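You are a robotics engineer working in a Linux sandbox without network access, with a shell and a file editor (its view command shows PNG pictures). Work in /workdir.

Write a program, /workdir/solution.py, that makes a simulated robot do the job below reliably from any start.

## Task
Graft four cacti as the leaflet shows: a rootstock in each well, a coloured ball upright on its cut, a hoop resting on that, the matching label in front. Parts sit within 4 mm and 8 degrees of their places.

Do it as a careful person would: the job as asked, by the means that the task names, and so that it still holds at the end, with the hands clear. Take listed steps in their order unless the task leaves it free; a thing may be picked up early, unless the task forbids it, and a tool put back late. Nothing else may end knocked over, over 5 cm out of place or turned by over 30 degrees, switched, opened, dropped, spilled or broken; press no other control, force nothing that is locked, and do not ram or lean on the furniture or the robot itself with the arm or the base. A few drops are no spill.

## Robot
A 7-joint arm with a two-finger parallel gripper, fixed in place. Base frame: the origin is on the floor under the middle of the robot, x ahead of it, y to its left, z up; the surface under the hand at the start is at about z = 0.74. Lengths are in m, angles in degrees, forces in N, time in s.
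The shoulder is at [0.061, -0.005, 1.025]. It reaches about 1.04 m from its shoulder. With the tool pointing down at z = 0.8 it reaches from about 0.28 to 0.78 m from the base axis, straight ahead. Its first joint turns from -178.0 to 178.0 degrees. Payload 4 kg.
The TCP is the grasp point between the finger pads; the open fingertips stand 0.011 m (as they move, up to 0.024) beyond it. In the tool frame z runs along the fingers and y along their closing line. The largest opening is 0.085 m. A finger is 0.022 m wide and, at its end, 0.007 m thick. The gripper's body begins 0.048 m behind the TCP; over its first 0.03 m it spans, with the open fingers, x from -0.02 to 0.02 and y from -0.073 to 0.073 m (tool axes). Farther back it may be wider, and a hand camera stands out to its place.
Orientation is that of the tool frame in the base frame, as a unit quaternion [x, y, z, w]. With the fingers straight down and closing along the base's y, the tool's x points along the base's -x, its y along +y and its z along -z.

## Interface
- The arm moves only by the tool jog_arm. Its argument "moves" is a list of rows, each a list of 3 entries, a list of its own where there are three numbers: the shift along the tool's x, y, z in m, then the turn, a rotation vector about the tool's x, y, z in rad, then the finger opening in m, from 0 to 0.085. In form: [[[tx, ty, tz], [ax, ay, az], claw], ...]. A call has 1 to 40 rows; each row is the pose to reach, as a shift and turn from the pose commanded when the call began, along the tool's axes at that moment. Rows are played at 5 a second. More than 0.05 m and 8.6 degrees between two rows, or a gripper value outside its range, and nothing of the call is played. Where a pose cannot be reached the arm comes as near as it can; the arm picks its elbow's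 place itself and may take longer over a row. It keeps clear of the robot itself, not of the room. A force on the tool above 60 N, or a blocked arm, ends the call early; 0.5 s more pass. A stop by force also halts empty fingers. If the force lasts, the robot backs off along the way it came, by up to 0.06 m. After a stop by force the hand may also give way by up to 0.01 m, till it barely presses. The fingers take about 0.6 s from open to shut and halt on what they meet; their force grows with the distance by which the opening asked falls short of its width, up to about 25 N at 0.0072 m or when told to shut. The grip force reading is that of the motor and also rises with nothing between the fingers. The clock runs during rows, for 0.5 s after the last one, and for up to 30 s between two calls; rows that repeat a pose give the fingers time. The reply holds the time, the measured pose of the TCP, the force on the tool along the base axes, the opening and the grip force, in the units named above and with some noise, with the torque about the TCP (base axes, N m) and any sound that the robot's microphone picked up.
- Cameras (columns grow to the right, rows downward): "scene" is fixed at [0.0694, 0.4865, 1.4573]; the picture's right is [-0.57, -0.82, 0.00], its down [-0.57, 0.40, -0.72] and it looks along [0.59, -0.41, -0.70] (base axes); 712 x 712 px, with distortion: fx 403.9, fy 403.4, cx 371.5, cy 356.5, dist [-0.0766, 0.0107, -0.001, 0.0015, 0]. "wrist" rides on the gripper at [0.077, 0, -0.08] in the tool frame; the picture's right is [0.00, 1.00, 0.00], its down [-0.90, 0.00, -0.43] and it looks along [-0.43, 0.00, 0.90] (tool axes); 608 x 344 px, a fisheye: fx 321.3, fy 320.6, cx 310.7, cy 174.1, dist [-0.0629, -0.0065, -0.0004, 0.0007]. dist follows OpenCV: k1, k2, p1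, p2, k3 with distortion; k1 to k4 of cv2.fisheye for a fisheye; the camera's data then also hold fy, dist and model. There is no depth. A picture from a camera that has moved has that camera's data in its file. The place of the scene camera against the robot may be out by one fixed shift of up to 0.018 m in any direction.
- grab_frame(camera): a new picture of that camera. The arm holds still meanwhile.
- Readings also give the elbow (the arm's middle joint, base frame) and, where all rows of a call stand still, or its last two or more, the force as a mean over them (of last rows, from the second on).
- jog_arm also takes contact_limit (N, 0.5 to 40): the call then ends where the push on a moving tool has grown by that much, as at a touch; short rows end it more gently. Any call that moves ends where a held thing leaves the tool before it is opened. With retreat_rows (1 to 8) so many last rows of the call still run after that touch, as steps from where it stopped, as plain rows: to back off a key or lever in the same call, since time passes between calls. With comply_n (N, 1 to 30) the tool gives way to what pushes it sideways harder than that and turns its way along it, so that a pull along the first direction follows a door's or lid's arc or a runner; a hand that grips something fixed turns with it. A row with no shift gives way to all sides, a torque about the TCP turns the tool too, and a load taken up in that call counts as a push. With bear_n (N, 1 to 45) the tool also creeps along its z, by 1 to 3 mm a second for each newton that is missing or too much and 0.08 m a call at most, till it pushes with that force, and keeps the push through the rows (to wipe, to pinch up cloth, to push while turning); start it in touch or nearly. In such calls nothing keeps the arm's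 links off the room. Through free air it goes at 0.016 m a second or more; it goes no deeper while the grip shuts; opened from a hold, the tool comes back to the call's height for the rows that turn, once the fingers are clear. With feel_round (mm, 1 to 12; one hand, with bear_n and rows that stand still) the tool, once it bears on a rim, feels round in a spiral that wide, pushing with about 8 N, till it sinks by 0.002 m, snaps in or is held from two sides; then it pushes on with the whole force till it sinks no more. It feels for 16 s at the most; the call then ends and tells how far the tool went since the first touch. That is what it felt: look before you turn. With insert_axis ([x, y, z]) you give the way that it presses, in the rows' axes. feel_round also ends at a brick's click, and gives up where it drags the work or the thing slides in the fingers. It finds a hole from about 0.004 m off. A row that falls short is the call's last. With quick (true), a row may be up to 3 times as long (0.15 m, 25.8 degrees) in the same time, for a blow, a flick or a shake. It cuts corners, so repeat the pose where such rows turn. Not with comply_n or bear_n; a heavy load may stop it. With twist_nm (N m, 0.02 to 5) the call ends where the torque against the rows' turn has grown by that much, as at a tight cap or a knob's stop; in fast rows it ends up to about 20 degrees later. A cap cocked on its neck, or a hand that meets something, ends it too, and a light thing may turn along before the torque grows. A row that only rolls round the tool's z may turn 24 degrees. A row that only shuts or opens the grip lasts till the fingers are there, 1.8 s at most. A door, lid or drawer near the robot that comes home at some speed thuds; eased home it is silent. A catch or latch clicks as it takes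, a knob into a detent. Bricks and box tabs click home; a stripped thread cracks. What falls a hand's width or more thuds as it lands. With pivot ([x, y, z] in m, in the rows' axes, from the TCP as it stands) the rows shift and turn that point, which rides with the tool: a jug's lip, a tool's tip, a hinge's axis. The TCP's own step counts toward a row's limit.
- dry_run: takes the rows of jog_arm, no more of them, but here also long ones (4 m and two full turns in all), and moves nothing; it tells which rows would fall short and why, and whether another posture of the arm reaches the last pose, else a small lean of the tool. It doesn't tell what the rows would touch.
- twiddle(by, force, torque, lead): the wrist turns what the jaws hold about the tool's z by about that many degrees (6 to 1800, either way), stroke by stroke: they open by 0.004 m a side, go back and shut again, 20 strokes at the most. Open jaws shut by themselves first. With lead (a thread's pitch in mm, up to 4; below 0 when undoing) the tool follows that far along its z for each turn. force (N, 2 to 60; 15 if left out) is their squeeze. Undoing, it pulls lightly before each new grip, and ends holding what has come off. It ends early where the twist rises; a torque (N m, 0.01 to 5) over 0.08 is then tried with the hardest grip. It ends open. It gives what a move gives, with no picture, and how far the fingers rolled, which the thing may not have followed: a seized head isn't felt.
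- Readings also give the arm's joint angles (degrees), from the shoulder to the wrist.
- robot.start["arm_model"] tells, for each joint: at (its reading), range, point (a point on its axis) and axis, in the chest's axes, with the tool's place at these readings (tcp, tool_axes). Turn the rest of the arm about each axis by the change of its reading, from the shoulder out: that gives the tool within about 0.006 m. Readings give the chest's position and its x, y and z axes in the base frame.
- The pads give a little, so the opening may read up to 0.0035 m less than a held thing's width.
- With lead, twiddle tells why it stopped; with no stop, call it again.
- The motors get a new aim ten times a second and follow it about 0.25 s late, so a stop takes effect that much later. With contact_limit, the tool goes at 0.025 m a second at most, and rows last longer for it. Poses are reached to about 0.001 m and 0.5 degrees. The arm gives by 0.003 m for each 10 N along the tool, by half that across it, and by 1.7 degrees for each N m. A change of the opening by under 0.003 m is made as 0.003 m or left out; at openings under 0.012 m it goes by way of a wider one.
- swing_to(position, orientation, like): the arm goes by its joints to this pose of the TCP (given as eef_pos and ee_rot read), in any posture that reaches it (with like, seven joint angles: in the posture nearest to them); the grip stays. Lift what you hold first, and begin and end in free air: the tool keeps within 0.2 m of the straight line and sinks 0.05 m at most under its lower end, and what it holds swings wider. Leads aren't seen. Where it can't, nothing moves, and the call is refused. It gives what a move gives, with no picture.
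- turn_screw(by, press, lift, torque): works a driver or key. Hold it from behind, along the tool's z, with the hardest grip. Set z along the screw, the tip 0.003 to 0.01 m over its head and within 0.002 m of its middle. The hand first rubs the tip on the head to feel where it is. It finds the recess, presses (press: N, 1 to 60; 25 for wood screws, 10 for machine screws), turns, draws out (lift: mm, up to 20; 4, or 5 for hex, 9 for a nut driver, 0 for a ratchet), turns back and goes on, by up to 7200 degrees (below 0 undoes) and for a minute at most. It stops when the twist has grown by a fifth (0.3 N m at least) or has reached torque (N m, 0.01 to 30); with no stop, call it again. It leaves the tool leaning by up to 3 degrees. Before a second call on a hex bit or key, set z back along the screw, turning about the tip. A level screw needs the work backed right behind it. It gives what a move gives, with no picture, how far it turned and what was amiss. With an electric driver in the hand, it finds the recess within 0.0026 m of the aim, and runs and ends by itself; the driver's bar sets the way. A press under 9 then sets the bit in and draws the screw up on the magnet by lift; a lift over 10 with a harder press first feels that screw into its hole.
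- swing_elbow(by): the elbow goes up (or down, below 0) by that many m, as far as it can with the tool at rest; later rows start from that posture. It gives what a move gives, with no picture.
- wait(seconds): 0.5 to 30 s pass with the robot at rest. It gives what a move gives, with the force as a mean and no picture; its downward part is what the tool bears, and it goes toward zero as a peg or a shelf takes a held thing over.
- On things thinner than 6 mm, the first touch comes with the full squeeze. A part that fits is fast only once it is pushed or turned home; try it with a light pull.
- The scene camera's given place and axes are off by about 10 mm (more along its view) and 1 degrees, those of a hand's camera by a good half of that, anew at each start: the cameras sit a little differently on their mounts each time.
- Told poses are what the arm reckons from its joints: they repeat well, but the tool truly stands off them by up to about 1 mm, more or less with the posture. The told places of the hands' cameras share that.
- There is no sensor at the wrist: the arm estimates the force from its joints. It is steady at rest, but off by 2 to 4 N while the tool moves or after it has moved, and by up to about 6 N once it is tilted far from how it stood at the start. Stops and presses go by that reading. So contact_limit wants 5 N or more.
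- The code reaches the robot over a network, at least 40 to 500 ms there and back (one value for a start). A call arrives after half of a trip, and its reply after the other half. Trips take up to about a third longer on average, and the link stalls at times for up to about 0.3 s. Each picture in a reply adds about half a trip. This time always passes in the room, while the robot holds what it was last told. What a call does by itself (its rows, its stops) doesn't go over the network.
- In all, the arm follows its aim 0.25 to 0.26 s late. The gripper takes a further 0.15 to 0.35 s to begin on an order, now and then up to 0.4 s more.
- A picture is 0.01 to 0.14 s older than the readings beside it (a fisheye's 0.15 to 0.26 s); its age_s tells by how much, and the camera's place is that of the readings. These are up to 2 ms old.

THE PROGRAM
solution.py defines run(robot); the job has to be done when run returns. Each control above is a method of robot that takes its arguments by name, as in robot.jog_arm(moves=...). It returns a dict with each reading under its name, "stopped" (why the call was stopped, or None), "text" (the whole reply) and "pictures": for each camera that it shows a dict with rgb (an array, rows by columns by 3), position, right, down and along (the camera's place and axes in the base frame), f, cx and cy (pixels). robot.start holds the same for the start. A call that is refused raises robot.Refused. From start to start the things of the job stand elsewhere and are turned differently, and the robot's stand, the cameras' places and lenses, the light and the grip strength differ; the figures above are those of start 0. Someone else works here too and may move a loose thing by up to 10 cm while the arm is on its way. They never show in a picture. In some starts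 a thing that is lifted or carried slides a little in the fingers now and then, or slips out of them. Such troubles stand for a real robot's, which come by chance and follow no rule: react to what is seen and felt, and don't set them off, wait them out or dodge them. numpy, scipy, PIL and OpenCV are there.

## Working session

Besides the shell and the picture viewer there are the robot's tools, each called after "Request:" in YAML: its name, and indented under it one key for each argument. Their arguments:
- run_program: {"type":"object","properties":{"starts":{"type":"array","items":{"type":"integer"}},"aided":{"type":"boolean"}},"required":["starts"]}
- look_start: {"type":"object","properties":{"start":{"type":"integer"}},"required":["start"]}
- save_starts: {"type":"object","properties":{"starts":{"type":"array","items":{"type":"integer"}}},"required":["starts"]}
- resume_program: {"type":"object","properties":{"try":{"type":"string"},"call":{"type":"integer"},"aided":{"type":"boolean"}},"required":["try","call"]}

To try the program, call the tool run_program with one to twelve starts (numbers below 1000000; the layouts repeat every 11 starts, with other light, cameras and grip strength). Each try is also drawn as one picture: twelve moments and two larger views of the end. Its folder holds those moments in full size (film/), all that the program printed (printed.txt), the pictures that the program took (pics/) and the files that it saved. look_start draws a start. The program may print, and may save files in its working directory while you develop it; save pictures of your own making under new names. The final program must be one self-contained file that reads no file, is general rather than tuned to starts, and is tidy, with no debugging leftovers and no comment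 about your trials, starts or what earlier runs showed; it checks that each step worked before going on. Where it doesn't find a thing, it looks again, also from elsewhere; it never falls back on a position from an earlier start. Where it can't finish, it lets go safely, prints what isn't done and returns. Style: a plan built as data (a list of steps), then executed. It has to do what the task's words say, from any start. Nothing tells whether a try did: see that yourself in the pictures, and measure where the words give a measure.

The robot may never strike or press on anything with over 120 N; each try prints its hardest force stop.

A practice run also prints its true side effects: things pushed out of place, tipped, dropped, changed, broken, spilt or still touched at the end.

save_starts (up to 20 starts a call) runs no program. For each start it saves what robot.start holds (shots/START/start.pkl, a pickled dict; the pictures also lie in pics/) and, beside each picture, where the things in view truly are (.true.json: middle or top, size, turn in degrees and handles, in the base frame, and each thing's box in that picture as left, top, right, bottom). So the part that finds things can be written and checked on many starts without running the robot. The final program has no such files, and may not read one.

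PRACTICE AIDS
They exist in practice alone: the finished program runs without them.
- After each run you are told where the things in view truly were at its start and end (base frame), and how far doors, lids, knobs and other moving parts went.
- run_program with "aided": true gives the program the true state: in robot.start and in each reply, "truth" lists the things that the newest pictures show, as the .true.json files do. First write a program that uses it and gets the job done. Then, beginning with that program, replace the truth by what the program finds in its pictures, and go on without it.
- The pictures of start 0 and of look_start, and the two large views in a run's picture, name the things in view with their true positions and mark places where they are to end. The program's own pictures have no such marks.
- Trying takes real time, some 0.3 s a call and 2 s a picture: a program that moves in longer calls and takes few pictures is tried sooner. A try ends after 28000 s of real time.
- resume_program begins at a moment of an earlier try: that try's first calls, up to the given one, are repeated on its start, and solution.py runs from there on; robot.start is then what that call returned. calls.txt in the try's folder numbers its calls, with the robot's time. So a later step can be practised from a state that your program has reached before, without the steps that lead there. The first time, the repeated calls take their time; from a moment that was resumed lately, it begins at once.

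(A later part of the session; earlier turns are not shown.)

Request:
run_program:
  starts: [140,141,142,143,144,145,146,147,148,149,150]
  aided: true

```text
start 140: the program ran to its end; ended at 930 s after 426 calls; force stops 0; side effects: none; picture: runs/029_start140/film.png
truly, at the start (base frame, m): potted rootstock middle [0.621, 0.067, 0.785], turned -117.0 degrees; red cactus ball middle [0.484, 0.23, 0.753], turned -127.0 degrees; grafting hoop middle [0.533, -0.427, 0.812], turned -9.0 degrees; red plant label middle [0.437, -0.46, 0.782], turned -99.0 degrees; potted rootstock middle [0.651, 0.166, 0.785], turned -90.0 degrees; yellow cactus ball middle [0.444, 0.078, 0.753], turned 107.0 degrees; grafting hoop middle [0.525, -0.476, 0.812], turned -9.0 degrees; yellow plant label middle [0.421, -0.559, 0.782], turned -99.0 degrees; potted rootstock middle [0.703, -0.006, 0.785], turned -95.0 degrees; pink cactus ball middle [0.579, 0.256, 0.753], turned -122.0 degrees; grafting hoop middle [0.517, -0.525, 0.812], turned -9.0 degrees; pink plant label middle [0.445, -0.411, 0.782], turned -99.0 degrees; potted rootstock middle [0.741, 0.176, 0.785], turned 143.0 degrees; orange cactus ball middle [0.543, 0.1, 0.753], turned -96.0 degrees; grafting hoop middle [0.509, -0.575, 0.812], turned -9.0 degrees; orange plant label middle [0.429, -0.509, 0.782], turned -99.0 degrees
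truly, at the end (base frame, m): potted rootstock middle [0.564, -0.206, 0.795], turned -156.0 degrees; red cactus ball middle [0.589, -0.048, 0.853], turned -167.0 degrees; grafting hoop middle [0.588, -0.049, 0.818], turned -9.0 degrees; red plant label middle [0.524, -0.038, 0.788], turned -99.0 degrees; potted rootstock middle [0.576, -0.126, 0.795], turned -128.0 degrees; yellow cactus ball middle [0.576, -0.127, 0.853], turned 83.0 degrees; grafting hoop middle [0.576, -0.128, 0.818], turned -9.0 degrees; yellow plant label middle [0.51, -0.117, 0.788], turned -99.0 degrees; potted rootstock middle [0.55, -0.285, 0.795], turned -104.0 degrees; pink cactus ball middle [0.564, -0.207, 0.853], turned -175.0 degrees; grafting hoop middle [0.563, -0.206, 0.818], turned -9.0 degrees; pink plant label middle [0.498, -0.197, 0.788], turned -99.0 degrees; potted rootstock middle [0.589, -0.048, 0.795], turned 133.0 degrees; orange cactus ball middle [0.551, -0.286, 0.853], turned -144.0 degrees; grafting hoop middle [0.551, -0.287, 0.818], turned -9.0 degrees; orange plant label middle [0.485, -0.275, 0.788], turned -99.0 degrees
Trouble with the orange ball at well 4: it is no longer there.
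All four cacti are grafted.

start 141: the program ran to its end; ended at 1359 s after 550 calls; force stops 0; side effects: none; picture: runs/029_start141/film.png
truly, at the start (base frame, m): potted rootstock middle [0.765, 0.01, 0.785], turned -131.0 degrees; red cactus ball middle [0.626, 0.108, 0.753], turned -100.0 degrees; grafting hoop middle [0.542, -0.381, 0.812], turned -10.0 degrees; red plant label middle [0.445, -0.412, 0.782], turned -100.0 degrees; potted rootstock middle [0.646, 0.195, 0.785], turned -80.0 degrees; yellow cactus ball middle [0.549, 0.118, 0.753], turned 4.0 degrees; grafting hoop middle [0.533, -0.43, 0.812], turned -10.0 degrees; yellow plant label middle [0.427, -0.51, 0.782], turned -100.0 degrees; potted rootstock middle [0.725, 0.107, 0.785], turned 52.0 degrees; pink cactus ball middle [0.695, 0.331, 0.753], turned -103.0 degrees; grafting hoop middle [0.524, -0.479, 0.812], turned -10.0 degrees; pink plant label middle [0.454, -0.363, 0.782], turned -100.0 degrees; potted rootstock middle [0.854, 0.117, 0.785], turned 62.0 degrees; orange cactus ball middle [0.448, 0.108, 0.753], turned -133.0 degrees; grafting hoop middle [0.515, -0.528, 0.812], turned -10.0 degrees; orange plant label middle [0.436, -0.461, 0.782], turned -100.0 degrees
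truly, at the end (base frame, m): potted rootstock middle [0.564, -0.239, 0.795], turned -172.0 degrees; red cactus ball middle [0.606, -0.004, 0.853], turned -126.0 degrees; grafting hoop middle [0.606, -0.004, 0.818], turned -10.0 degrees; red plant label middle [0.542, 0.008, 0.788], turned -100.0 degrees; potted rootstock middle [0.592, -0.082, 0.795], turned -113.0 degrees; yellow cactus ball middle [0.591, -0.082, 0.853], turned -6.0 degrees; grafting hoop middle [0.592, -0.083, 0.818], turned -10.0 degrees; yellow plant label middle [0.526, -0.071, 0.788], turned -100.0 degrees; potted rootstock middle [0.578, -0.161, 0.795], turned 27.0 degrees; pink cactus ball middle [0.577, -0.161, 0.853], turned -155.0 degrees; grafting hoop middle [0.577, -0.162, 0.818], turned -10.0 degrees; pink plant label middle [0.512, -0.15, 0.788], turned -100.0 degrees; potted rootstock middle [0.606, -0.004, 0.795], turned 22.0 degrees; orange cactus ball middle [0.563, -0.239, 0.853], turned -176.0 degrees; grafting hoop middle [0.563, -0.24, 0.818], turned -10.0 degrees; orange plant label middle [0.497, -0.228, 0.788], turned -100.0 degrees
Trouble with the rootstock at well 2: it slipped out of the fingers.
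Trouble with the hoop at well 2: something is in the fingers' way.
Trouble with the hoop at well 4: it slipped out of the fingers.
All four cacti are grafted.

start 142: the program ran to its end; ended at 904 s after 408 calls; force stops 0; side effects: none; picture: runs/029_start142/film.png
truly, at the start (base frame, m): potted rootstock middle [0.615, 0.065, 0.785], turned -97.0 degrees; red cactus ball middle [0.426, 0.084, 0.753], turned -90.0 degrees; grafting hoop middle [0.567, -0.428, 0.812], turned -4.0 degrees; red plant label middle [0.473, -0.469, 0.782], turned -94.0 degrees; potted rootstock middle [0.624, 0.209, 0.785], turned -123.0 degrees; yellow cactus ball middle [0.484, 0.059, 0.753], turned -127.0 degrees; grafting hoop middle [0.563, -0.478, 0.812], turned -4.0 degrees; yellow plant label middle [0.466, -0.569, 0.782], turned -94.0 degrees; potted rootstock middle [0.719, 0.008, 0.785], turned 79.0 degrees; pink cactus ball middle [0.638, 0.3, 0.753], turned 145.0 degrees; grafting hoop middle [0.559, -0.527, 0.812], turned -4.0 degrees; pink plant label middle [0.477, -0.419, 0.782], turned -94.0 degrees; potted rootstock middle [0.704, 0.138, 0.785], turned -86.0 degrees; orange cactus ball middle [0.623, 0.128, 0.753], turned -125.0 degrees; grafting hoop middle [0.555, -0.577, 0.812], turned -4.0 degrees; orange plant label middle [0.47, -0.519, 0.782], turned -94.0 degrees
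truly, at the end (base frame, m): potted rootstock middle [0.579, -0.205, 0.795], turned -132.0 degrees; red cactus ball middle [0.59, -0.047, 0.853], turned -110.0 degrees; grafting hoop middle [0.59, -0.047, 0.818], turned -4.0 degrees; red plant label middle [0.524, -0.041, 0.788], turned -94.0 degrees; potted rootstock middle [0.59, -0.046, 0.795], turned -143.0 degrees; yellow cactus ball middle [0.584, -0.126, 0.853], turned -146.0 degrees; grafting hoop middle [0.584, -0.127, 0.818], turned -4.0 degrees; yellow plant label middle [0.518, -0.121, 0.788], turned -94.0 degrees; potted rootstock middle [0.573, -0.285, 0.795], turned 45.0 degrees; pink cactus ball middle [0.578, -0.205, 0.853], turned 96.0 degrees; grafting hoop middle [0.579, -0.206, 0.818], turned -4.0 degrees; pink plant label middle [0.512, -0.201, 0.788], turned -94.0 degrees; potted rootstock middle [0.584, -0.126, 0.795], turned -95.0 degrees; orange cactus ball middle [0.572, -0.285, 0.853], turned -159.0 degrees; grafting hoop middle [0.573, -0.286, 0.818], turned -4.0 degrees; orange plant label middle [0.506, -0.281, 0.788], turned -94.0 degrees
Trouble with the rootstock at well 2: it is no longer there.
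All four cacti are grafted.

start 143: the program ran to its end; ended at 908 s after 388 calls; force stops 0; side effects: none; picture: runs/029_start143/film.png
truly, at the start (base frame, m): potted rootstock middle [0.776, -0.052, 0.785], turned -69.0 degrees; red cactus ball middle [0.553, 0.107, 0.753], turned -122.0 degrees; grafting hoop middle [0.553, -0.415, 0.812], turned -13.0 degrees; red plant label middle [0.454, -0.442, 0.782], turned -103.0 degrees; potted rootstock middle [0.714, 0.206, 0.785], turned -80.0 degrees; yellow cactus ball middle [0.619, 0.06, 0.753], turned -114.0 degrees; grafting hoop middle [0.542, -0.464, 0.812], turned -13.0 degrees; yellow plant label middle [0.432, -0.539, 0.782], turned -103.0 degrees; potted rootstock middle [0.782, 0.087, 0.785], turned -95.0 degrees; pink cactus ball middle [0.577, 0.167, 0.753], turned -79.0 degrees; grafting hoop middle [0.53, -0.513, 0.812], turned -13.0 degrees; pink plant label middle [0.466, -0.393, 0.782], turned -103.0 degrees; potted rootstock middle [0.842, 0.152, 0.785], turned -110.0 degrees; orange cactus ball middle [0.538, 0.05, 0.753], turned -127.0 degrees; grafting hoop middle [0.519, -0.561, 0.812], turned -13.0 degrees; orange plant label middle [0.443, -0.49, 0.782], turned -103.0 degrees
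truly, at the end (base frame, m): potted rootstock middle [0.58, -0.275, 0.795], turned -98.0 degrees; red cactus ball middle [0.635, -0.042, 0.853], turned -136.0 degrees; grafting hoop middle [0.635, -0.041, 0.818], turned -13.0 degrees; red plant label middle [0.571, -0.027, 0.788], turned -103.0 degrees; potted rootstock middle [0.617, -0.119, 0.795], turned -109.0 degrees; yellow cactus ball middle [0.617, -0.12, 0.853], turned -97.0 degrees; grafting hoop middle [0.617, -0.12, 0.818], turned -13.0 degrees; yellow plant label middle [0.552, -0.106, 0.788], turned -103.0 degrees; potted rootstock middle [0.598, -0.197, 0.795], turned -93.0 degrees; pink cactus ball middle [0.598, -0.198, 0.853], turned -123.0 degrees; grafting hoop middle [0.599, -0.198, 0.818], turned -13.0 degrees; pink plant label middle [0.535, -0.183, 0.788], turned -103.0 degrees; potted rootstock middle [0.635, -0.042, 0.795], turned -168.0 degrees; orange cactus ball middle [0.58, -0.276, 0.853], turned -171.0 degrees; grafting hoop middle [0.581, -0.276, 0.818], turned -13.0 degrees; orange plant label middle [0.516, -0.261, 0.788], turned -103.0 degrees
All four cacti are grafted.

start 144: the program ran to its end; ended at 1414 s after 632 calls; force stops 0; side effects: none; picture: runs/029_start144/film.png
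truly, at the start (base frame, m): potted rootstock middle [0.683, -0.02, 0.785], turned 15.0 degrees; red cactus ball middle [0.474, 0.1, 0.753], turned -82.0 degrees; grafting hoop middle [0.577, -0.455, 0.812], turned -1.0 degrees; red plant label middle [0.486, -0.501, 0.782], turned -91.0 degrees; potted rootstock middle [0.582, 0.05, 0.785], turned -82.0 degrees; yellow cactus ball middle [0.414, -0.012, 0.753], turned -102.0 degrees; grafting hoop middle [0.576, -0.504, 0.812], turned -1.0 degrees; yellow plant label middle [0.484, -0.601, 0.782], turned -91.0 degrees; potted rootstock middle [0.772, 0.04, 0.785], turned -104.0 degrees; pink cactus ball middle [0.56, 0.2, 0.753], turned 105.0 degrees; grafting hoop middle [0.575, -0.554, 0.812], turned -1.0 degrees; pink plant label middle [0.487, -0.451, 0.782], turned -91.0 degrees; potted rootstock middle [0.69, 0.11, 0.785], turned -77.0 degrees; orange cactus ball middle [0.587, 0.127, 0.753], turned -53.0 degrees; grafting hoop middle [0.574, -0.604, 0.812], turned -1.0 degrees; orange plant label middle [0.485, -0.551, 0.782], turned -91.0 degrees
truly, at the end (base frame, m): potted rootstock middle [0.574, -0.311, 0.795], turned 28.0 degrees; red cactus ball middle [0.58, -0.072, 0.853], turned -98.0 degrees; grafting hoop middle [0.581, -0.073, 0.818], turned -2.0 degrees; red plant label middle [0.514, -0.071, 0.788], turned -92.0 degrees; potted rootstock middle [0.577, -0.231, 0.795], turned -113.0 degrees; yellow cactus ball middle [0.579, -0.153, 0.853], turned -119.0 degrees; grafting hoop middle [0.579, -0.152, 0.818], turned 179.0 degrees; yellow plant label middle [0.514, -0.151, 0.788], turned -91.0 degrees; potted rootstock middle [0.579, -0.152, 0.795], turned -121.0 degrees; pink cactus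 ball middle [0.577, -0.232, 0.853], turned 58.0 degrees; grafting hoop middle [0.577, -0.232, 0.818], turned -2.0 degrees; pink plant label middle [0.51, -0.231, 0.788], turned -91.0 degrees; potted rootstock middle [0.581, -0.071, 0.795], turned -102.0 degrees; orange cactus ball middle [0.575, -0.312, 0.853], turned -99.0 degrees; grafting hoop middle [0.576, -0.312, 0.818], turned -1.0 degrees; orange plant label middle [0.509, -0.311, 0.788], turned -91.0 degrees
Trouble with the rootstock at well 1: it is no longer there.
Trouble with the hoop at well 2: it slipped out of the fingers.
Trouble with the red label at well 1: it slipped out of the fingers.
Trouble with the pink label at well 3: it slipped out of the fingers.
All four cacti are grafted.

start 145: the program ran to its end; ended at 839 s after 399 calls; force stops 0; side effects: none; picture: runs/029_start145/film.png
truly, at the start (base frame, m): potted rootstock middle [0.632, -0.327, 0.785], turned 116.0 degrees; red cactus ball middle [0.574, -0.196, 0.753], turned 39.0 degrees; grafting hoop middle [0.198, -0.622, 0.812], turned -54.0 degrees; red plant label middle [0.107, -0.577, 0.782], turned -144.0 degrees; potted rootstock middle [0.705, -0.297, 0.785], turned -130.0 degrees; yellow cactus ball middle [0.392, -0.263, 0.753], turned -132.0 degrees; grafting hoop middle [0.158, -0.652, 0.812], turned -54.0 degrees; yellow plant label middle [0.025, -0.636, 0.782], turned -144.0 degrees; potted rootstock middle [0.718, -0.447, 0.785], turned -142.0 degrees; pink cactus ball middle [0.664, -0.202, 0.753], turned -143.0 degrees; grafting hoop middle [0.117, -0.681, 0.812], turned -54.0 degrees; pink plant label middle [0.147, -0.548, 0.782], turned -144.0 degrees; potted rootstock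 middle [0.773, -0.361, 0.785], turned 113.0 degrees; orange cactus ball middle [0.523, -0.262, 0.753], turned -146.0 degrees; grafting hoop middle [0.076, -0.71, 0.812], turned -54.0 degrees; orange plant label middle [0.066, -0.606, 0.782], turned -144.0 degrees
truly, at the end (base frame, m): potted rootstock middle [0.311, -0.535, 0.795], turned 78.0 degrees; red cactus ball middle [0.505, -0.395, 0.853], turned 15.0 degrees; grafting hoop middle [0.506, -0.395, 0.818], turned -54.0 degrees; red plant label middle [0.467, -0.341, 0.788], turned -144.0 degrees; potted rootstock middle [0.441, -0.442, 0.795], turned -154.0 degrees; yellow cactus ball middle [0.44, -0.442, 0.853], turned -140.0 degrees; grafting hoop middle [0.44, -0.442, 0.818], turned -54.0 degrees; yellow plant label middle [0.402, -0.388, 0.788], turned -144.0 degrees; potted rootstock middle [0.376, -0.489, 0.795], turned -120.0 degrees; pink cactus ball middle [0.375, -0.489, 0.853], turned 179.0 degrees; grafting hoop middle [0.375, -0.489, 0.818], turned -54.0 degrees; pink plant label middle [0.337, -0.435, 0.788], turned -144.0 degrees; potted rootstock middle [0.506, -0.394, 0.795], turned -76.0 degrees; orange cactus ball middle [0.31, -0.535, 0.853], turned 175.0 degrees; grafting hoop middle [0.311, -0.535, 0.818], turned -54.0 degrees; orange plant label middle [0.272, -0.482, 0.788], turned -144.0 degrees
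All four cacti are grafted.

start 146: the program ran to its end; ended at 1504 s after 626 calls; force stops 0; side effects: none; picture: runs/029_start146/film.png
truly, at the start (base frame, m): potted rootstock middle [0.659, 0.135, 0.785], turned 145.0 degrees; red cactus ball middle [0.509, 0.131, 0.753], turned -168.0 degrees; grafting hoop middle [0.539, -0.38, 0.812], turned -10.0 degrees; red plant label middle [0.442, -0.411, 0.782], turned -100.0 degrees; potted rootstock middle [0.656, 0.247, 0.785], turned -100.0 degrees; yellow cactus ball middle [0.585, 0.113, 0.753], turned -108.0 degrees; grafting hoop middle [0.53, -0.429, 0.812], turned -10.0 degrees; yellow plant label middle [0.424, -0.51, 0.782], turned -100.0 degrees; potted rootstock middle [0.788, 0.091, 0.785], turned -134.0 degrees; pink cactus ball middle [0.594, 0.328, 0.753], turned 55.0 degrees; grafting hoop middle [0.521, -0.479, 0.812], turned -10.0 degrees; pink plant label middle [0.451, -0.362, 0.782], turned -100.0 degrees; potted rootstock middle [0.85, 0.169, 0.785], turned -97.0 degrees; orange cactus ball middle [0.443, 0.119, 0.753], turned -70.0 degrees; grafting hoop middle [0.512, -0.528, 0.812], turned -10.0 degrees; orange plant label middle [0.433, -0.461, 0.782], turned -100.0 degrees
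truly, at the end (base frame, m): potted rootstock middle [0.573, -0.16, 0.795], turned -100.0 degrees; red cactus ball middle [0.602, -0.004, 0.853], turned -178.0 degrees; grafting hoop middle [0.601, -0.004, 0.818], turned -10.0 degrees; red plant label middle [0.535, 0.008, 0.788], turned -100.0 degrees; potted rootstock middle [0.588, -0.082, 0.795], turned -125.0 degrees; yellow cactus ball middle [0.588, -0.082, 0.853], turned -163.0 degrees; grafting hoop middle [0.588, -0.082, 0.818], turned -10.0 degrees; yellow plant label middle [0.522, -0.071, 0.788], turned -100.0 degrees; potted rootstock middle [0.559, -0.24, 0.795], turned -144.0 degrees; pink cactus ball middle [0.573, -0.161, 0.853], turned 0.0 degrees; grafting hoop middle [0.573, -0.161, 0.818], turned -10.0 degrees; pink plant label middle [0.509, -0.149, 0.788], turned -100.0 degrees; potted rootstock middle [0.602, -0.003, 0.795], turned -166.0 degrees; orange cactus ball middle [0.559, -0.24, 0.853], turned -109.0 degrees; grafting hoop middle [0.559, -0.24, 0.818], turned -10.0 degrees; orange plant label middle [0.495, -0.228, 0.788], turned -100.0 degrees
Trouble with the rootstock at well 4: it slipped out of the fingers.
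Trouble with the rootstock at well 1: it slipped out of the fingers.
Trouble with the orange label at well 4: it slipped out of the fingers.
All four cacti are grafted.

start 147: the program ran to its end; ended at 854 s after 380 calls; force stops 0; side effects: none; picture: runs/029_start147/film.png
truly, at the start (base frame, m): potted rootstock middle [0.602, 0.267, 0.785], turned -17.0 degrees; red cactus ball middle [0.488, 0.351, 0.753], turned -81.0 degrees; grafting hoop middle [0.645, -0.247, 0.812], turned 7.0 degrees; red plant label middle [0.562, -0.306, 0.782], turned -83.0 degrees; potted rootstock middle [0.559, 0.405, 0.785], turned -79.0 degrees; yellow cactus ball middle [0.497, 0.241, 0.753], turned -69.0 degrees; grafting hoop middle [0.652, -0.296, 0.812], turned 7.0 degrees; yellow plant label middle [0.575, -0.405, 0.782], turned -83.0 degrees; potted rootstock middle [0.706, 0.209, 0.785], turned -94.0 degrees; pink cactus ball middle [0.424, 0.46, 0.753], turned -10.0 degrees; grafting hoop middle [0.658, -0.346, 0.812], turned 7.0 degrees; pink plant label middle [0.556, -0.256, 0.782], turned -83.0 degrees; potted rootstock middle [0.684, 0.314, 0.785], turned -99.0 degrees; orange cactus ball middle [0.406, 0.204, 0.753], turned -101.0 degrees; grafting hoop middle [0.664, -0.396, 0.812], turned 7.0 degrees; orange plant label middle [0.569, -0.356, 0.782], turned -83.0 degrees
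truly, at the end (base frame, m): potted rootstock middle [0.612, -0.026, 0.795], turned -39.0 degrees; red cactus ball middle [0.592, 0.131, 0.853], turned -104.0 degrees; grafting hoop middle [0.592, 0.131, 0.818], turned 7.0 degrees; red plant label middle [0.526, 0.122, 0.788], turned -82.0 degrees; potted rootstock middle [0.592, 0.132, 0.795], turned -101.0 degrees; yellow cactus ball middle [0.601, 0.053, 0.853], turned -92.0 degrees; grafting hoop middle [0.602, 0.052, 0.818], turned 7.0 degrees; yellow plant label middle [0.537, 0.044, 0.788], turned -83.0 degrees; potted rootstock middle [0.622, -0.106, 0.795], turned -132.0 degrees; pink cactus ball middle [0.612, -0.028, 0.853], turned -62.0 degrees; grafting hoop middle [0.612, -0.028, 0.818], turned 7.0 degrees; pink plant label middle [0.546, -0.036, 0.788], turned -83.0 degrees; potted rootstock middle [0.602, 0.054, 0.795], turned -122.0 degrees; orange cactus ball middle [0.622, -0.106, 0.853], turned -139.0 degrees; grafting hoop middle [0.623, -0.106, 0.818], turned 7.0 degrees; orange plant label middle [0.557, -0.115, 0.788], turned -82.0 degrees
All four cacti are grafted.

start 148: the program ran to its end; ended at 967 s after 375 calls; force stops 0; side effects: none; picture: runs/029_start148/film.png
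truly, at the start (base frame, m): potted rootstock middle [0.613, 0.084, 0.785], turned -21.0 degrees; red cactus ball middle [0.419, 0.072, 0.753], turned -95.0 degrees; grafting hoop middle [0.577, -0.434, 0.812], turned 0.0 degrees; red plant label middle [0.487, -0.482, 0.782], turned -90.0 degrees; potted rootstock middle [0.591, 0.221, 0.785], turned -91.0 degrees; yellow cactus ball middle [0.386, -0.022, 0.753], turned 22.0 degrees; grafting hoop middle [0.577, -0.484, 0.812], turned 0.0 degrees; yellow plant label middle [0.487, -0.582, 0.782], turned -90.0 degrees; potted rootstock middle [0.69, 0.069, 0.785], turned -99.0 degrees; pink cactus ball middle [0.597, 0.297, 0.753], turned -86.0 degrees; grafting hoop middle [0.577, -0.534, 0.812], turned 0.0 degrees; pink plant label middle [0.487, -0.432, 0.782], turned -90.0 degrees; potted rootstock middle [0.712, 0.215, 0.785], turned -110.0 degrees; orange cactus ball middle [0.53, 0.158, 0.753], turned -102.0 degrees; grafting hoop middle [0.577, -0.584, 0.812], turned 0.0 degrees; orange plant label middle [0.487, -0.532, 0.782], turned -90.0 degrees
truly, at the end (base frame, m): potted rootstock middle [0.572, -0.292, 0.795], turned -66.0 degrees; red cactus ball middle [0.572, -0.053, 0.853], turned -109.0 degrees; grafting hoop middle [0.572, -0.053, 0.818], turned 0.0 degrees; red plant label middle [0.506, -0.052, 0.788], turned -90.0 degrees; potted rootstock middle [0.571, -0.132, 0.795], turned -121.0 degrees; yellow cactus ball middle [0.572, -0.131, 0.853], turned 7.0 degrees; grafting hoop middle [0.572, -0.132, 0.818], turned 0.0 degrees; yellow plant label middle [0.506, -0.132, 0.788], turned -90.0 degrees; potted rootstock middle [0.572, -0.212, 0.795], turned -129.0 degrees; pink cactus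 ball middle [0.572, -0.213, 0.853], turned -131.0 degrees; grafting hoop middle [0.572, -0.212, 0.818], turned 0.0 degrees; pink plant label middle [0.506, -0.212, 0.788], turned -90.0 degrees; potted rootstock middle [0.572, -0.051, 0.795], turned -140.0 degrees; orange cactus ball middle [0.571, -0.292, 0.853], turned -146.0 degrees; grafting hoop middle [0.572, -0.292, 0.818], turned 0.0 degrees; orange plant label middle [0.505, -0.291, 0.788], turned -90.0 degrees
All four cacti are grafted.

start 149: the program ran to its end; ended at 947 s after 404 calls; force stops 0; side effects: none; picture: runs/029_start149/film.png
truly, at the start (base frame, m): potted rootstock middle [0.583, 0.108, 0.785], turned -93.0 degrees; red cactus ball middle [0.541, 0.221, 0.753], turned -78.0 degrees; grafting hoop middle [0.621, -0.405, 0.812], turned 4.0 degrees; red plant label middle [0.535, -0.459, 0.782], turned -86.0 degrees; potted rootstock middle [0.604, 0.194, 0.785], turned -166.0 degrees; yellow cactus ball middle [0.428, -0.015, 0.753], turned -88.0 degrees; grafting hoop middle [0.625, -0.455, 0.812], turned 4.0 degrees; yellow plant label middle [0.541, -0.559, 0.782], turned -86.0 degrees; potted rootstock middle [0.685, 0.055, 0.785], turned -70.0 degrees; pink cactus ball middle [0.439, 0.196, 0.753], turned -110.0 degrees; grafting hoop middle [0.628, -0.505, 0.812], turned 4.0 degrees; pink plant label middle [0.531, -0.409, 0.782], turned -86.0 degrees; potted rootstock middle [0.725, 0.249, 0.785], turned -61.0 degrees; orange cactus ball middle [0.455, 0.14, 0.753], turned -117.0 degrees; grafting hoop middle [0.631, -0.555, 0.812], turned 4.0 degrees; orange plant label middle [0.538, -0.509, 0.782], turned -86.0 degrees
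truly, at the end (base frame, m): potted rootstock middle [0.602, -0.184, 0.795], turned -121.0 degrees; red cactus ball middle [0.591, -0.024, 0.853], turned -106.0 degrees; grafting hoop middle [0.591, -0.024, 0.818], turned 4.0 degrees; red plant label middle [0.525, -0.029, 0.788], turned -86.0 degrees; potted rootstock middle [0.596, -0.103, 0.795], turned 168.0 degrees; yellow cactus ball middle [0.597, -0.105, 0.853], turned -99.0 degrees; grafting hoop middle [0.596, -0.104, 0.818], turned 4.0 degrees; yellow plant label middle [0.53, -0.108, 0.788], turned -85.0 degrees; potted rootstock middle [0.607, -0.265, 0.795], turned -96.0 degrees; pink cactus ball middle [0.601, -0.185, 0.853], turned -166.0 degrees; grafting hoop middle [0.601, -0.184, 0.818], turned 4.0 degrees; pink plant label middle [0.536, -0.188, 0.788], turned -86.0 degrees; potted rootstock middle [0.591, -0.023, 0.795], turned -88.0 degrees; orange cactus ball middle [0.606, -0.264, 0.853], turned -158.0 degrees; grafting hoop middle [0.607, -0.264, 0.818], turned 4.0 degrees; orange plant label middle [0.541, -0.268, 0.788], turned -86.0 degrees
Trouble with the rootstock at well 3: it is no longer there.
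All four cacti are grafted.

start 150: the program ran to its end; ended at 1019 s after 449 calls; force stops 0; side effects: none; picture: runs/029_start150/film.png
truly, at the start (base frame, m): potted rootstock middle [0.624, 0.231, 0.785], turned -112.0 degrees; red cactus ball middle [0.514, 0.337, 0.753], turned -78.0 degrees; grafting hoop middle [0.654, -0.265, 0.812], turned 4.0 degrees; red plant label middle [0.568, -0.32, 0.782], turned -86.0 degrees; potted rootstock middle [0.627, 0.379, 0.785], turned -38.0 degrees; yellow cactus ball middle [0.429, 0.139, 0.753], turned -104.0 degrees; grafting hoop middle [0.658, -0.315, 0.812], turned 4.0 degrees; yellow plant label middle [0.575, -0.42, 0.782], turned -86.0 degrees; potted rootstock middle [0.752, 0.274, 0.785], turned -69.0 degrees; pink cactus ball middle [0.467, 0.445, 0.753], turned -123.0 degrees; grafting hoop middle [0.661, -0.365, 0.812], turned 4.0 degrees; pink plant label middle [0.564, -0.27, 0.782], turned -86.0 degrees; potted rootstock middle [0.754, 0.378, 0.785], turned -106.0 degrees; orange cactus ball middle [0.423, 0.24, 0.753], turned -123.0 degrees; grafting hoop middle [0.665, -0.415, 0.812], turned 4.0 degrees; orange plant label middle [0.571, -0.37, 0.782], turned -86.0 degrees
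truly, at the end (base frame, m): potted rootstock middle [0.638, -0.124, 0.795], turned -133.0 degrees; red cactus ball middle [0.621, 0.115, 0.853], turned -106.0 degrees; grafting hoop middle [0.621, 0.115, 0.818], turned 5.0 degrees; red plant label middle [0.553, 0.11, 0.788], turned -86.0 degrees; potted rootstock middle [0.626, 0.036, 0.795], turned -63.0 degrees; yellow cactus ball middle [0.626, 0.035, 0.853], turned -115.0 degrees; grafting hoop middle [0.626, 0.035, 0.818], turned 4.0 degrees; yellow plant label middle [0.561, 0.031, 0.788], turned 94.0 degrees; potted rootstock middle [0.634, -0.044, 0.795], turned -50.0 degrees; pink cactus ball middle [0.632, -0.044, 0.853], turned -178.0 degrees; grafting hoop middle [0.632, -0.045, 0.818], turned 5.0 degrees; pink plant label middle [0.566, -0.05, 0.788], turned -85.0 degrees; potted rootstock middle [0.62, 0.116, 0.795], turned 64.0 degrees; orange cactus ball middle [0.638, -0.125, 0.853], turned -163.0 degrees; grafting hoop middle [0.638, -0.124, 0.818], turned 5.0 degrees; orange plant label middle [0.573, -0.129, 0.788], turned -85.0 degrees
Trouble with the yellow label at well 2: it slipped out of the fingers.
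All four cacti are grafted.
```

```bash
cd /workdir; python3 dev/judge.py 029; python3 dev/sum.py 029 | cut -c1-420; python3 dev/story.py 029_start141 200 460 | cut -c1-330; df -h /workdir | tail -1
```

```text
029_start140 | OK  | root 1.4mm 0° | actus 0.8mm 0° | hoop 1.6mm 0° | plant 1.1mm 0°
029_start141 | OK  | root 1.5mm 0° | actus 0.9mm 0° | hoop 1.1mm 0° | plant 1.7mm 0°
029_start142 | OK  | root 1.4mm 0° | actus 1.1mm 0° | hoop 1.5mm 0° | plant 0.7mm 1°
029_start143 | OK  | root 1.6mm 0° | actus 1.2mm 0° | hoop 2.0mm 1° | plant 1.3mm 0°
029_start144 | OK  | root 1.8mm 0° | actus 1.8mm 0° | hoop 2.0mm 1° | plant 2.5mm 4°
029_start145 | OK  | root 1.2mm 0° | actus 2.1mm 0° | hoop 1.7mm 0° | plant 1.0mm 1°
029_start146 | OK  | root 1.6mm 0° | actus 2.1mm 0° | hoop 1.5mm 0° | plant 0.8mm 4°
029_start147 | OK  | root 1.7mm 0° | actus 1.2mm 0° | hoop 1.2mm 0° | plant 1.1mm 0°
029_start148 | OK  | root 1.0mm 0° | actus 1.6mm 0° | hoop 1.6mm 0° | plant 0.9mm 1°
029_start149 | OK  | root 1.6mm 0° | actus 1.0mm 0° | hoop 0.6mm 0° | plant 0.9mm 1°
029_start150 | OK  | root 2.0mm 0° | actus 2.3mm 0° | hoop 2.3mm 0° | plant 2.0mm 3°
029_start140 | b4@174 it is no longer there | b4@216 ex:ball l1/0 e0 | 
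029_start141 | r2@74 LEFT | r2@103 ex:rootstock l1/0 e2 | h2@262 something is in the fingers' way | h4@322 LEFT | h4@354 ex:hoop l90/90 e0 | h4@363 miss23 | h4@409 ex:ball l1/0 e1 | 
029_start142 | r2@69 it is no longer there | r2@95 ex:rootstock l1/0 e1 | 
029_start143 | 
029_start144 | r1@90 it is no longer there | r1@117 ex:rootstock l0/0 e2 | h2@249 LEFT | h2@278 ex:hoop l90/90 e2 | h2@287 miss26 | h2@294 miss25 | h2@298 miss26 | h2@302 miss26 | h2@306 miss26 | l1@391 LEFT | l1@429 ex:label l72/73 e3 | l3@499 LEFT | l3@529 ex:label l90/90 e2 | l4@564 ex:label l90/90 e1 | 
029_start145 | 
029_start146 | r4@30 LEFT | r4@59 ex:rootstock l84/84 e1 | r4@97 ex:rootstock l1/0 e1 | r1@167 LEFT | r1@191 ex:rootstock l2/0 e1 | l4@468 LEFT | l4@500 ex:label l90/90 e0 | l4@536 ex:label l90/90 e0 | l4@547 miss20 | l4@554 miss20 | l4@558 miss18 | l4@562 miss20 | l4@566 miss20 | l4@570 miss20 | l4@574 miss19 | l4@578 miss13 | l4@582 miss20 | l4@586 miss20 | 
029_start147 | 
029_start148 | 
029_start149 | r3@52 it is no longer there | r3@79 ex:rootstock l1/0 e1 | 
029_start150 | l2@319 LEFT | l2@354 ex:label l73/73 e1 | 

214 == orange ball at well 4; > orange ball F(-175 201 11 10° 0°) P(-175 201 26 120° 0°) 0.03 berths P(-0 -120 126 80° -0°) (3,)
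235 == hoop at well 1; > hoop F(4 -260 134 0° 0°) P(-22 -260 141 0° 10°) 0.016 berths P(-26 120 147 0° 10°) (0,)
260 == hoop at well 2; > hoop F(4 -310 134 0° 0°) P(-22 -310 141 0° 10°) 0.016 berths P(-27 40 147 0° 10°) (1,); !something is in fingers' way
273 == hoop at well 2; > hoop F(4 -310 134 0° 0°) P(-22 -310 141 0° 10°) 0.016 berths P(-27 40 147 0° 10°) (1,)
297 == hoop at well 3; > hoop F(4 -360 134 0° 0°) P(-22 -360 141 0° 10°) 0.016 berths P(-27 -40 147 0° 10°) (2,)
320 == hoop at well 4; > hoop F(5 -410 134 0° 0°) P(-22 -410 141 0° 10°) 0.016 berths P(-27 -120 147 0° 10°) (3,); LEFT; missing hoop []; ex hoop F(-148 -54 11 -124° 90°) e0 tilt 90
354 == hoop at well 4; > hoop F(-148 -54 11 -124° 90°) P(-186 -27 18 146° 25°) 0.08 store P(4 -303 87 90° -65°) (1,); miss; missing orange ball ['orange ball at well 4']; ex orange ball F(1 -114 112 20° 1°) e1 tilt 0
409 == orange ball at well 4; > orange ball F(1 -114 112 20° 0°) P(1 -114 126 80° 0°) 0.03 berths P(-0 -120 126 75° -0°) (3,)
432 == hoop at well 4; > hoop F(4 -310 134 0° 0°) P(-22 -310 141 0° 10°) 0.016 berths P(-27 -120 147 0° 10°) (3,)
455 == red label at well 1; > red label F(-85 -310 62 0° 0°) P(-85 -290 77 -90° 19°) 0.002 berths P(-66 140 83 -90° 19°) (0,)
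/dev/vda        252G   12G   70G  15% /
```

```bash
cd /workdir && sed -n 1,95p src/10_geometry.py; cat src/20_view.py; sed -n 45,135p src/30_block.py
```

```text
class Trouble(Exception):
    """A step did not go as it should."""


class OutOfReach(Trouble):
    """The arm fell short of a pose."""


# ---------------------------------------------------------------- geometry

def rotation(vector):
    return cv2.Rodrigues(np.radians(np.array(vector, float)))[0]


def turn(axis, angle):
    return rotation([angle * (axis == name) for name in "xyz"])


def at_height(point, z):
    return np.array([point[0], point[1], z])


def unit(vectors):
    return vectors / (np.linalg.norm(vectors, axis=-1, keepdims=True) + 1e-12)


def azimuth(vector):
    return np.degrees(np.arctan2(vector[1], vector[0]))


def wrapped(angle):
    return (angle + 180) % 360 - 180


def apart(a, b):
    """The level distance between two places."""
    return np.linalg.norm((a - b)[:2])


def peak_offset(before, peak, after):
    """Where the parabola through three neighbouring values has its top."""
    return np.clip(0.5 * (before - after) / np.minimum(before - 2 * peak + after, -1e-9), -1, 1)


@dataclass(frozen=True)
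class Frame:
    """Where something is, and how it is turned."""
    place: np.ndarray
    axes: np.ndarray

    @staticmethod
    def upright(x, y, yaw=0.0, z=0.0):
        return Frame(np.array([x, y, z], float), turn("z", yaw))

    @property
    def yaw(self):
        return azimuth(self.axes[:, 0])

    @property
    def lean(self):
        return np.degrees(np.arccos(np.clip(self.axes[2, 2], -1, 1)))

    @property
    def turning(self):
        return Rotation.from_matrix(self.axes).as_rotvec(degrees=True)

    def world(self, local):
        return np.asarray(local, float) @ self.axes.T + self.place

    def local(self, world):
        return (np.asarray(world, float) - self.place) @ self.axes

    def carrying(self, inner):
        """Where a frame is that is given within this one."""
        return Frame(self.world(inner.place), self.axes @ inner.axes)

    def within(self, outer):
        """This frame as it is given within another."""
        return Frame(outer.local(self.place), outer.axes.T @ self.axes)

    def nudged(self, by, pivot=np.zeros(3)):
        """Shifted along its own axes by the first three numbers, and turned by the other three."""
        axes = rotation(by[3:])
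        return self.carrying(Frame(pivot - axes @ pivot + by[:3], axes))


@dataclass(frozen=True)
class Pose:
    """The hand: its camera looks towards `heading`, and its fingers lean that way by `tilt`."""
    place: np.ndarray
    heading: float
    tilt: float = 0.0
    roll: float = 0.0

# ---------------------------------------------------------------- cameras

class View:
    """A picture together with the model of the camera that took it."""

    def __init__(self, picture, mount=np.zeros(6), balance=np.ones(3), boards=()):
        self.rgb = np.minimum(np.asarray(picture["rgb"]) * balance, 255).astype(np.float32)
        self.focal = np.array([picture["f"], picture.get("fy", picture["f"])])
        self.middle = np.array([picture["cx"], picture["cy"]])
        self.dist = np.array(picture.get("dist", np.zeros(5)), float)
        self.fisheye = picture.get("model") == "fisheye"
        axes = np.array([picture["right"], picture["down"], picture["along"]], float).T
        self.told = Frame(np.array(picture["position"]), Rotation.from_matrix(axes).as_matrix())
        self.boards, self.masks = boards, {}
        self.correct(mount)

    def correct(self, mount):
        """Allow for the camera's shift and turn on its mount."""
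        camera = self.told.nudged(mount)
        self.place, self.axes = camera.place, camera.axes

    def project(self, points):
        q = (np.asarray(points, float) - self.place) @ self.axes
        k = self.dist
        if self.fisheye:
            r = np.hypot(q[..., 0], q[..., 1]) + 1e-12
            t = np.minimum(np.arctan2(r, q[..., 2]), 1.6)
            flat = q[..., :2] * (t * np.polyval([*k[3::-1], 1], t * t) / r)[..., None]
        else:
            x, y = np.moveaxis(q[..., :2] / np.maximum(q[..., 2:], 1e-3), -1, 0)
            s = x * x + y * y
            gain = np.polyval([k[4], k[1], k[0], 1], s)
            flat = np.stack([x * gain + 2 * k[2] * x * y + k[3] * (s + 2 * x * x),
                             y * gain + 2 * k[3] * x * y + k[2] * (s + 2 * y * y)], -1)
        return flat * self.focal + self.middle

    def sees(self, pixels, margin=2):
        height, width = self.rgb.shape[:2]
        u, v = pixels[..., 0], pixels[..., 1]
        inside = (u > margin) & (u < width - 1 - margin) & (v > margin) & (v < height - 1 - margin)
        if self.fisheye:
            inside &= np.linalg.norm((pixels - self.middle) / self.focal, axis=-1) < 0.93
        return inside

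    def level_map(self, image, xs, ys, z, frame=Frame.upright(0, 0)):
        """An image as it falls on a level plane (rows by ys, columns by xs), and what is seen."""
        grid = np.stack([*np.meshgrid(xs, ys), np.full((len(ys), len(xs)), z)], -1)
        pixels = self.project(frame.world(grid))
        return sample(image, pixels), self.sees(pixels)

    @cached_property
    def tint(self):
        """Each pixel's hue and saturation as the angle and size of a complex number."""
        smooth = blurred(self.rgb, 0.7)
        return smooth @ np.exp(2j * np.pi / 3 * np.arange(3)) / (smooth.max(-1) + 8)

    def painted(self, paint):
        """1 where the picture has the paint's colour, and else 0.

        Glare drives hues away from red and makes colours paler, nearly as pale as the boards.
        """
        if paint not in self.masks:
            glare = np.clip((self.rgb[..., 0] - 225) / 28, 0, 1)
            off = wrapped(np.angle(self.tint, deg=True) * (1 - 0.25 * glare) - paint.hue)
            palest = paint.palest * (1 - 0.3 * glare * self.clear_of(self.boards))
            self.masks[paint] = np.float32((abs(off) < paint.spread + 4 * glare)
                                           & (abs(self.tint) > palest))
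        return self.masks[paint]

    def hits(self, mask, points):
        """For each point: does it fall on the mask?"""
        pixels = self.project(points)
        columns, rows = np.moveaxis(np.int32(pixels + 0.5) % mask.shape[::-1], -1, 0)
        return self.sees(pixels) & (mask[rows, columns] > 0)

    def hidden(self, points, things):
        """For each point: is it in or behind a board or one of the things?"""
        return np.any([thing.kind.shape.hides(thing.frame.local(points), thing.frame.local(self.place))
                       for thing in (*self.boards, *things)], 0)

    def clear_of(self, things):
        """0 where the things and their fringes show, and else 1."""
        mask = np.ones(self.rgb.shape[:2], np.float32)
        for thing in things:
            for solid in thing.kind.shape.solids:
                pixels = np.int32(self.project(thing.frame.world(solid)) + 0.5)
                cv2.fillConvexPoly(mask, cv2.convexHull(pixels), 0)
        return cv2.erode(mask, np.ones((7, 7)))


def blurred(image, pixels):
    return cv2.GaussianBlur(image, (0, 0), pixels)


def sample(image, pixels):
    pixels = pixels.astype(np.float32)
    return cv2.remap(image, pixels[..., 0], pixels[..., 1], cv2.INTER_LINEAR,
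                     borderMode=cv2.BORDER_REPLICATE)

    best, found = 0.4, None
    for yaw in range(-90, 90, 2):
        row = np.array([beside(well, y, yaw + 90) for y in BLOCK.row])
        score = blurred(row.min(0) + row.mean(0), 1.0)
        j, i = np.unravel_index(score.argmax(), score.shape)
        if score[j, i] > best:
            faces_robot = turn("z", yaw)[:2, 0] @ [xs[i], ys[j]] > 0
            best, found = score[j, i], Frame.upright(xs[i], ys[j], yaw if faces_robot else yaw + 180)
    return found


def find_mark(view, frame, mark, slack):
    """The pixel of a dark hole or slot in clear wood within `slack` of its place, or None."""
    point, (half_x, half_y) = mark
    if unit(view.place - frame.world(point))[2] < 0.7:
        return None
    cell = 0.00025
    nx, ny, reach = (int(length / cell) for length in (half_x + 0.003, half_y + 0.003, slack))
    gx, gy = np.meshgrid(np.arange(-nx, nx + 1) * cell, np.arange(-ny, ny + 1) * cell)
    around = np.linalg.norm([gx / half_x, gy / half_y], 2 if half_x == half_y else np.inf, 0) > 1
    pattern = blurred(around.astype(np.float32), 2.0)
    rim = (pattern > 0.99).astype(np.float32)
    xs, ys = (at + np.arange(-n - reach, n + reach + 1) * cell for at, n in zip(point, (nx, ny)))
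    rgb, seen = view.level_map(view.rgb, xs, ys, point[2], frame)
    match = cv2.matchTemplate(rgb[..., 0] + rgb[..., 1], pattern, cv2.TM_CCOEFF_NORMED)
    clear = cv2.matchTemplate(np.float32(is_wood(rgb) & seen), rim / rim.sum(), cv2.TM_CCORR)
    _, best, _, (i, j) = cv2.minMaxLoc(match)
    if best < 0.75 or clear[j, i] < 0.95 or min(i, j) == 0 or max(i, j) == 2 * reach:
        return None
    dx = (i - reach + peak_offset(*match[j, i - 1:i + 2])) * cell
    dy = (j - reach + peak_offset(*match[j - 1:j + 2, i])) * cell
    return view.project(frame.world(point + [dx, dy, 0]))


def find_marks(view, board, frame, slack):
    """A board's holes and slots that the view shows: points in its frame, and their pixels."""
    found = [(mark[0], find_mark(view, frame, mark, slack)) for mark in board.marks]
    found = [[*point, *pixel] for point, pixel in found if pixel is not None]
    return np.hsplit(np.reshape(found, (-1, 5)), [3])


def refine_board(view, board, frame, slack=0.005, least=2):
    """A board's frame as this view shows it, or None if it shows too few of its marks."""
    points, pixels = find_marks(view, board, frame, slack)
    if len(points) < least:
        return None

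    def misses(v):
        miss = view.project(Frame.upright(*v).world(points)) - pixels
        return np.append(miss, (v[2] - frame.yaw) * 0.01 / slack)

    fit = least_squares(misses, [*frame.place[:2], frame.yaw], x_scale=[1e-3, 1e-3, 1],
                        loss="soft_l1", f_scale=0.7)
    return Frame.upright(*fit.x)


def calibrate(views, block):
    """Fit the hand camera's mount and the block's frame to views from several sides."""
    mount = np.zeros(6)
    for slack in (0.03, 0.004):
        sightings = [(view, *find_marks(view, BLOCK, block, slack)) for view in views]
        if sum(len(points) >= 4 for _, points, _ in sightings) < 3:
            raise Trouble("the block's holes are not seen well enough to calibrate the camera")

        def misses(v):
            rows = [v[:3] / 0.01, v[3:6] / 1.0]
            for view, points, pixels in sightings:
                view.correct(v[:6])
                rows.append((view.project(Frame.upright(*v[6:]).world(points)) - pixels).ravel())
            return np.concatenate(rows)

        fit = least_squares(misses, [*mount, *block.place[:2], block.yaw], loss="soft_l1",
                            x_scale=[1e-3] * 3 + [1] * 3 + [1e-3, 1e-3, 1])
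        mount, block = fit.x[:6], Frame.upright(*fit.x[6:])
        for view in views:
            view.correct(mount)
    note('calib', np.round(mount[:3] * 1000, 1), np.round(mount[3:], 2), block, [len(s[1]) for s in sightings], np.sqrt(np.mean(fit.fun ** 2)))  # DEV
    if np.median(abs(fit.fun)) > 1.5:
        raise Trouble("the views of the block do not agree")
    return mount, block


def white_balance(views, block):
    """Gains for red, green and blue that give the block's wood its own colour."""
    bare = block.world([[[x, y, BLOCK.top] for x in np.arange(-0.06, 0.04, 0.005)]
                        for y in BLOCK.row[:-1] - 0.04])
    pixels = [view.project(bare) for view in views]
    colours = np.concatenate([sample(v.rgb, p)[v.sees(p)] for v, p in zip(views, pixels)]) + 1
    darker = colours[colours[:, 1] <= np.median(colours[:, 1])]
    gains = WOOD_COLOUR / np.median(darker / darker[:, 1:2], 0)
    return gains / gains.min()
```

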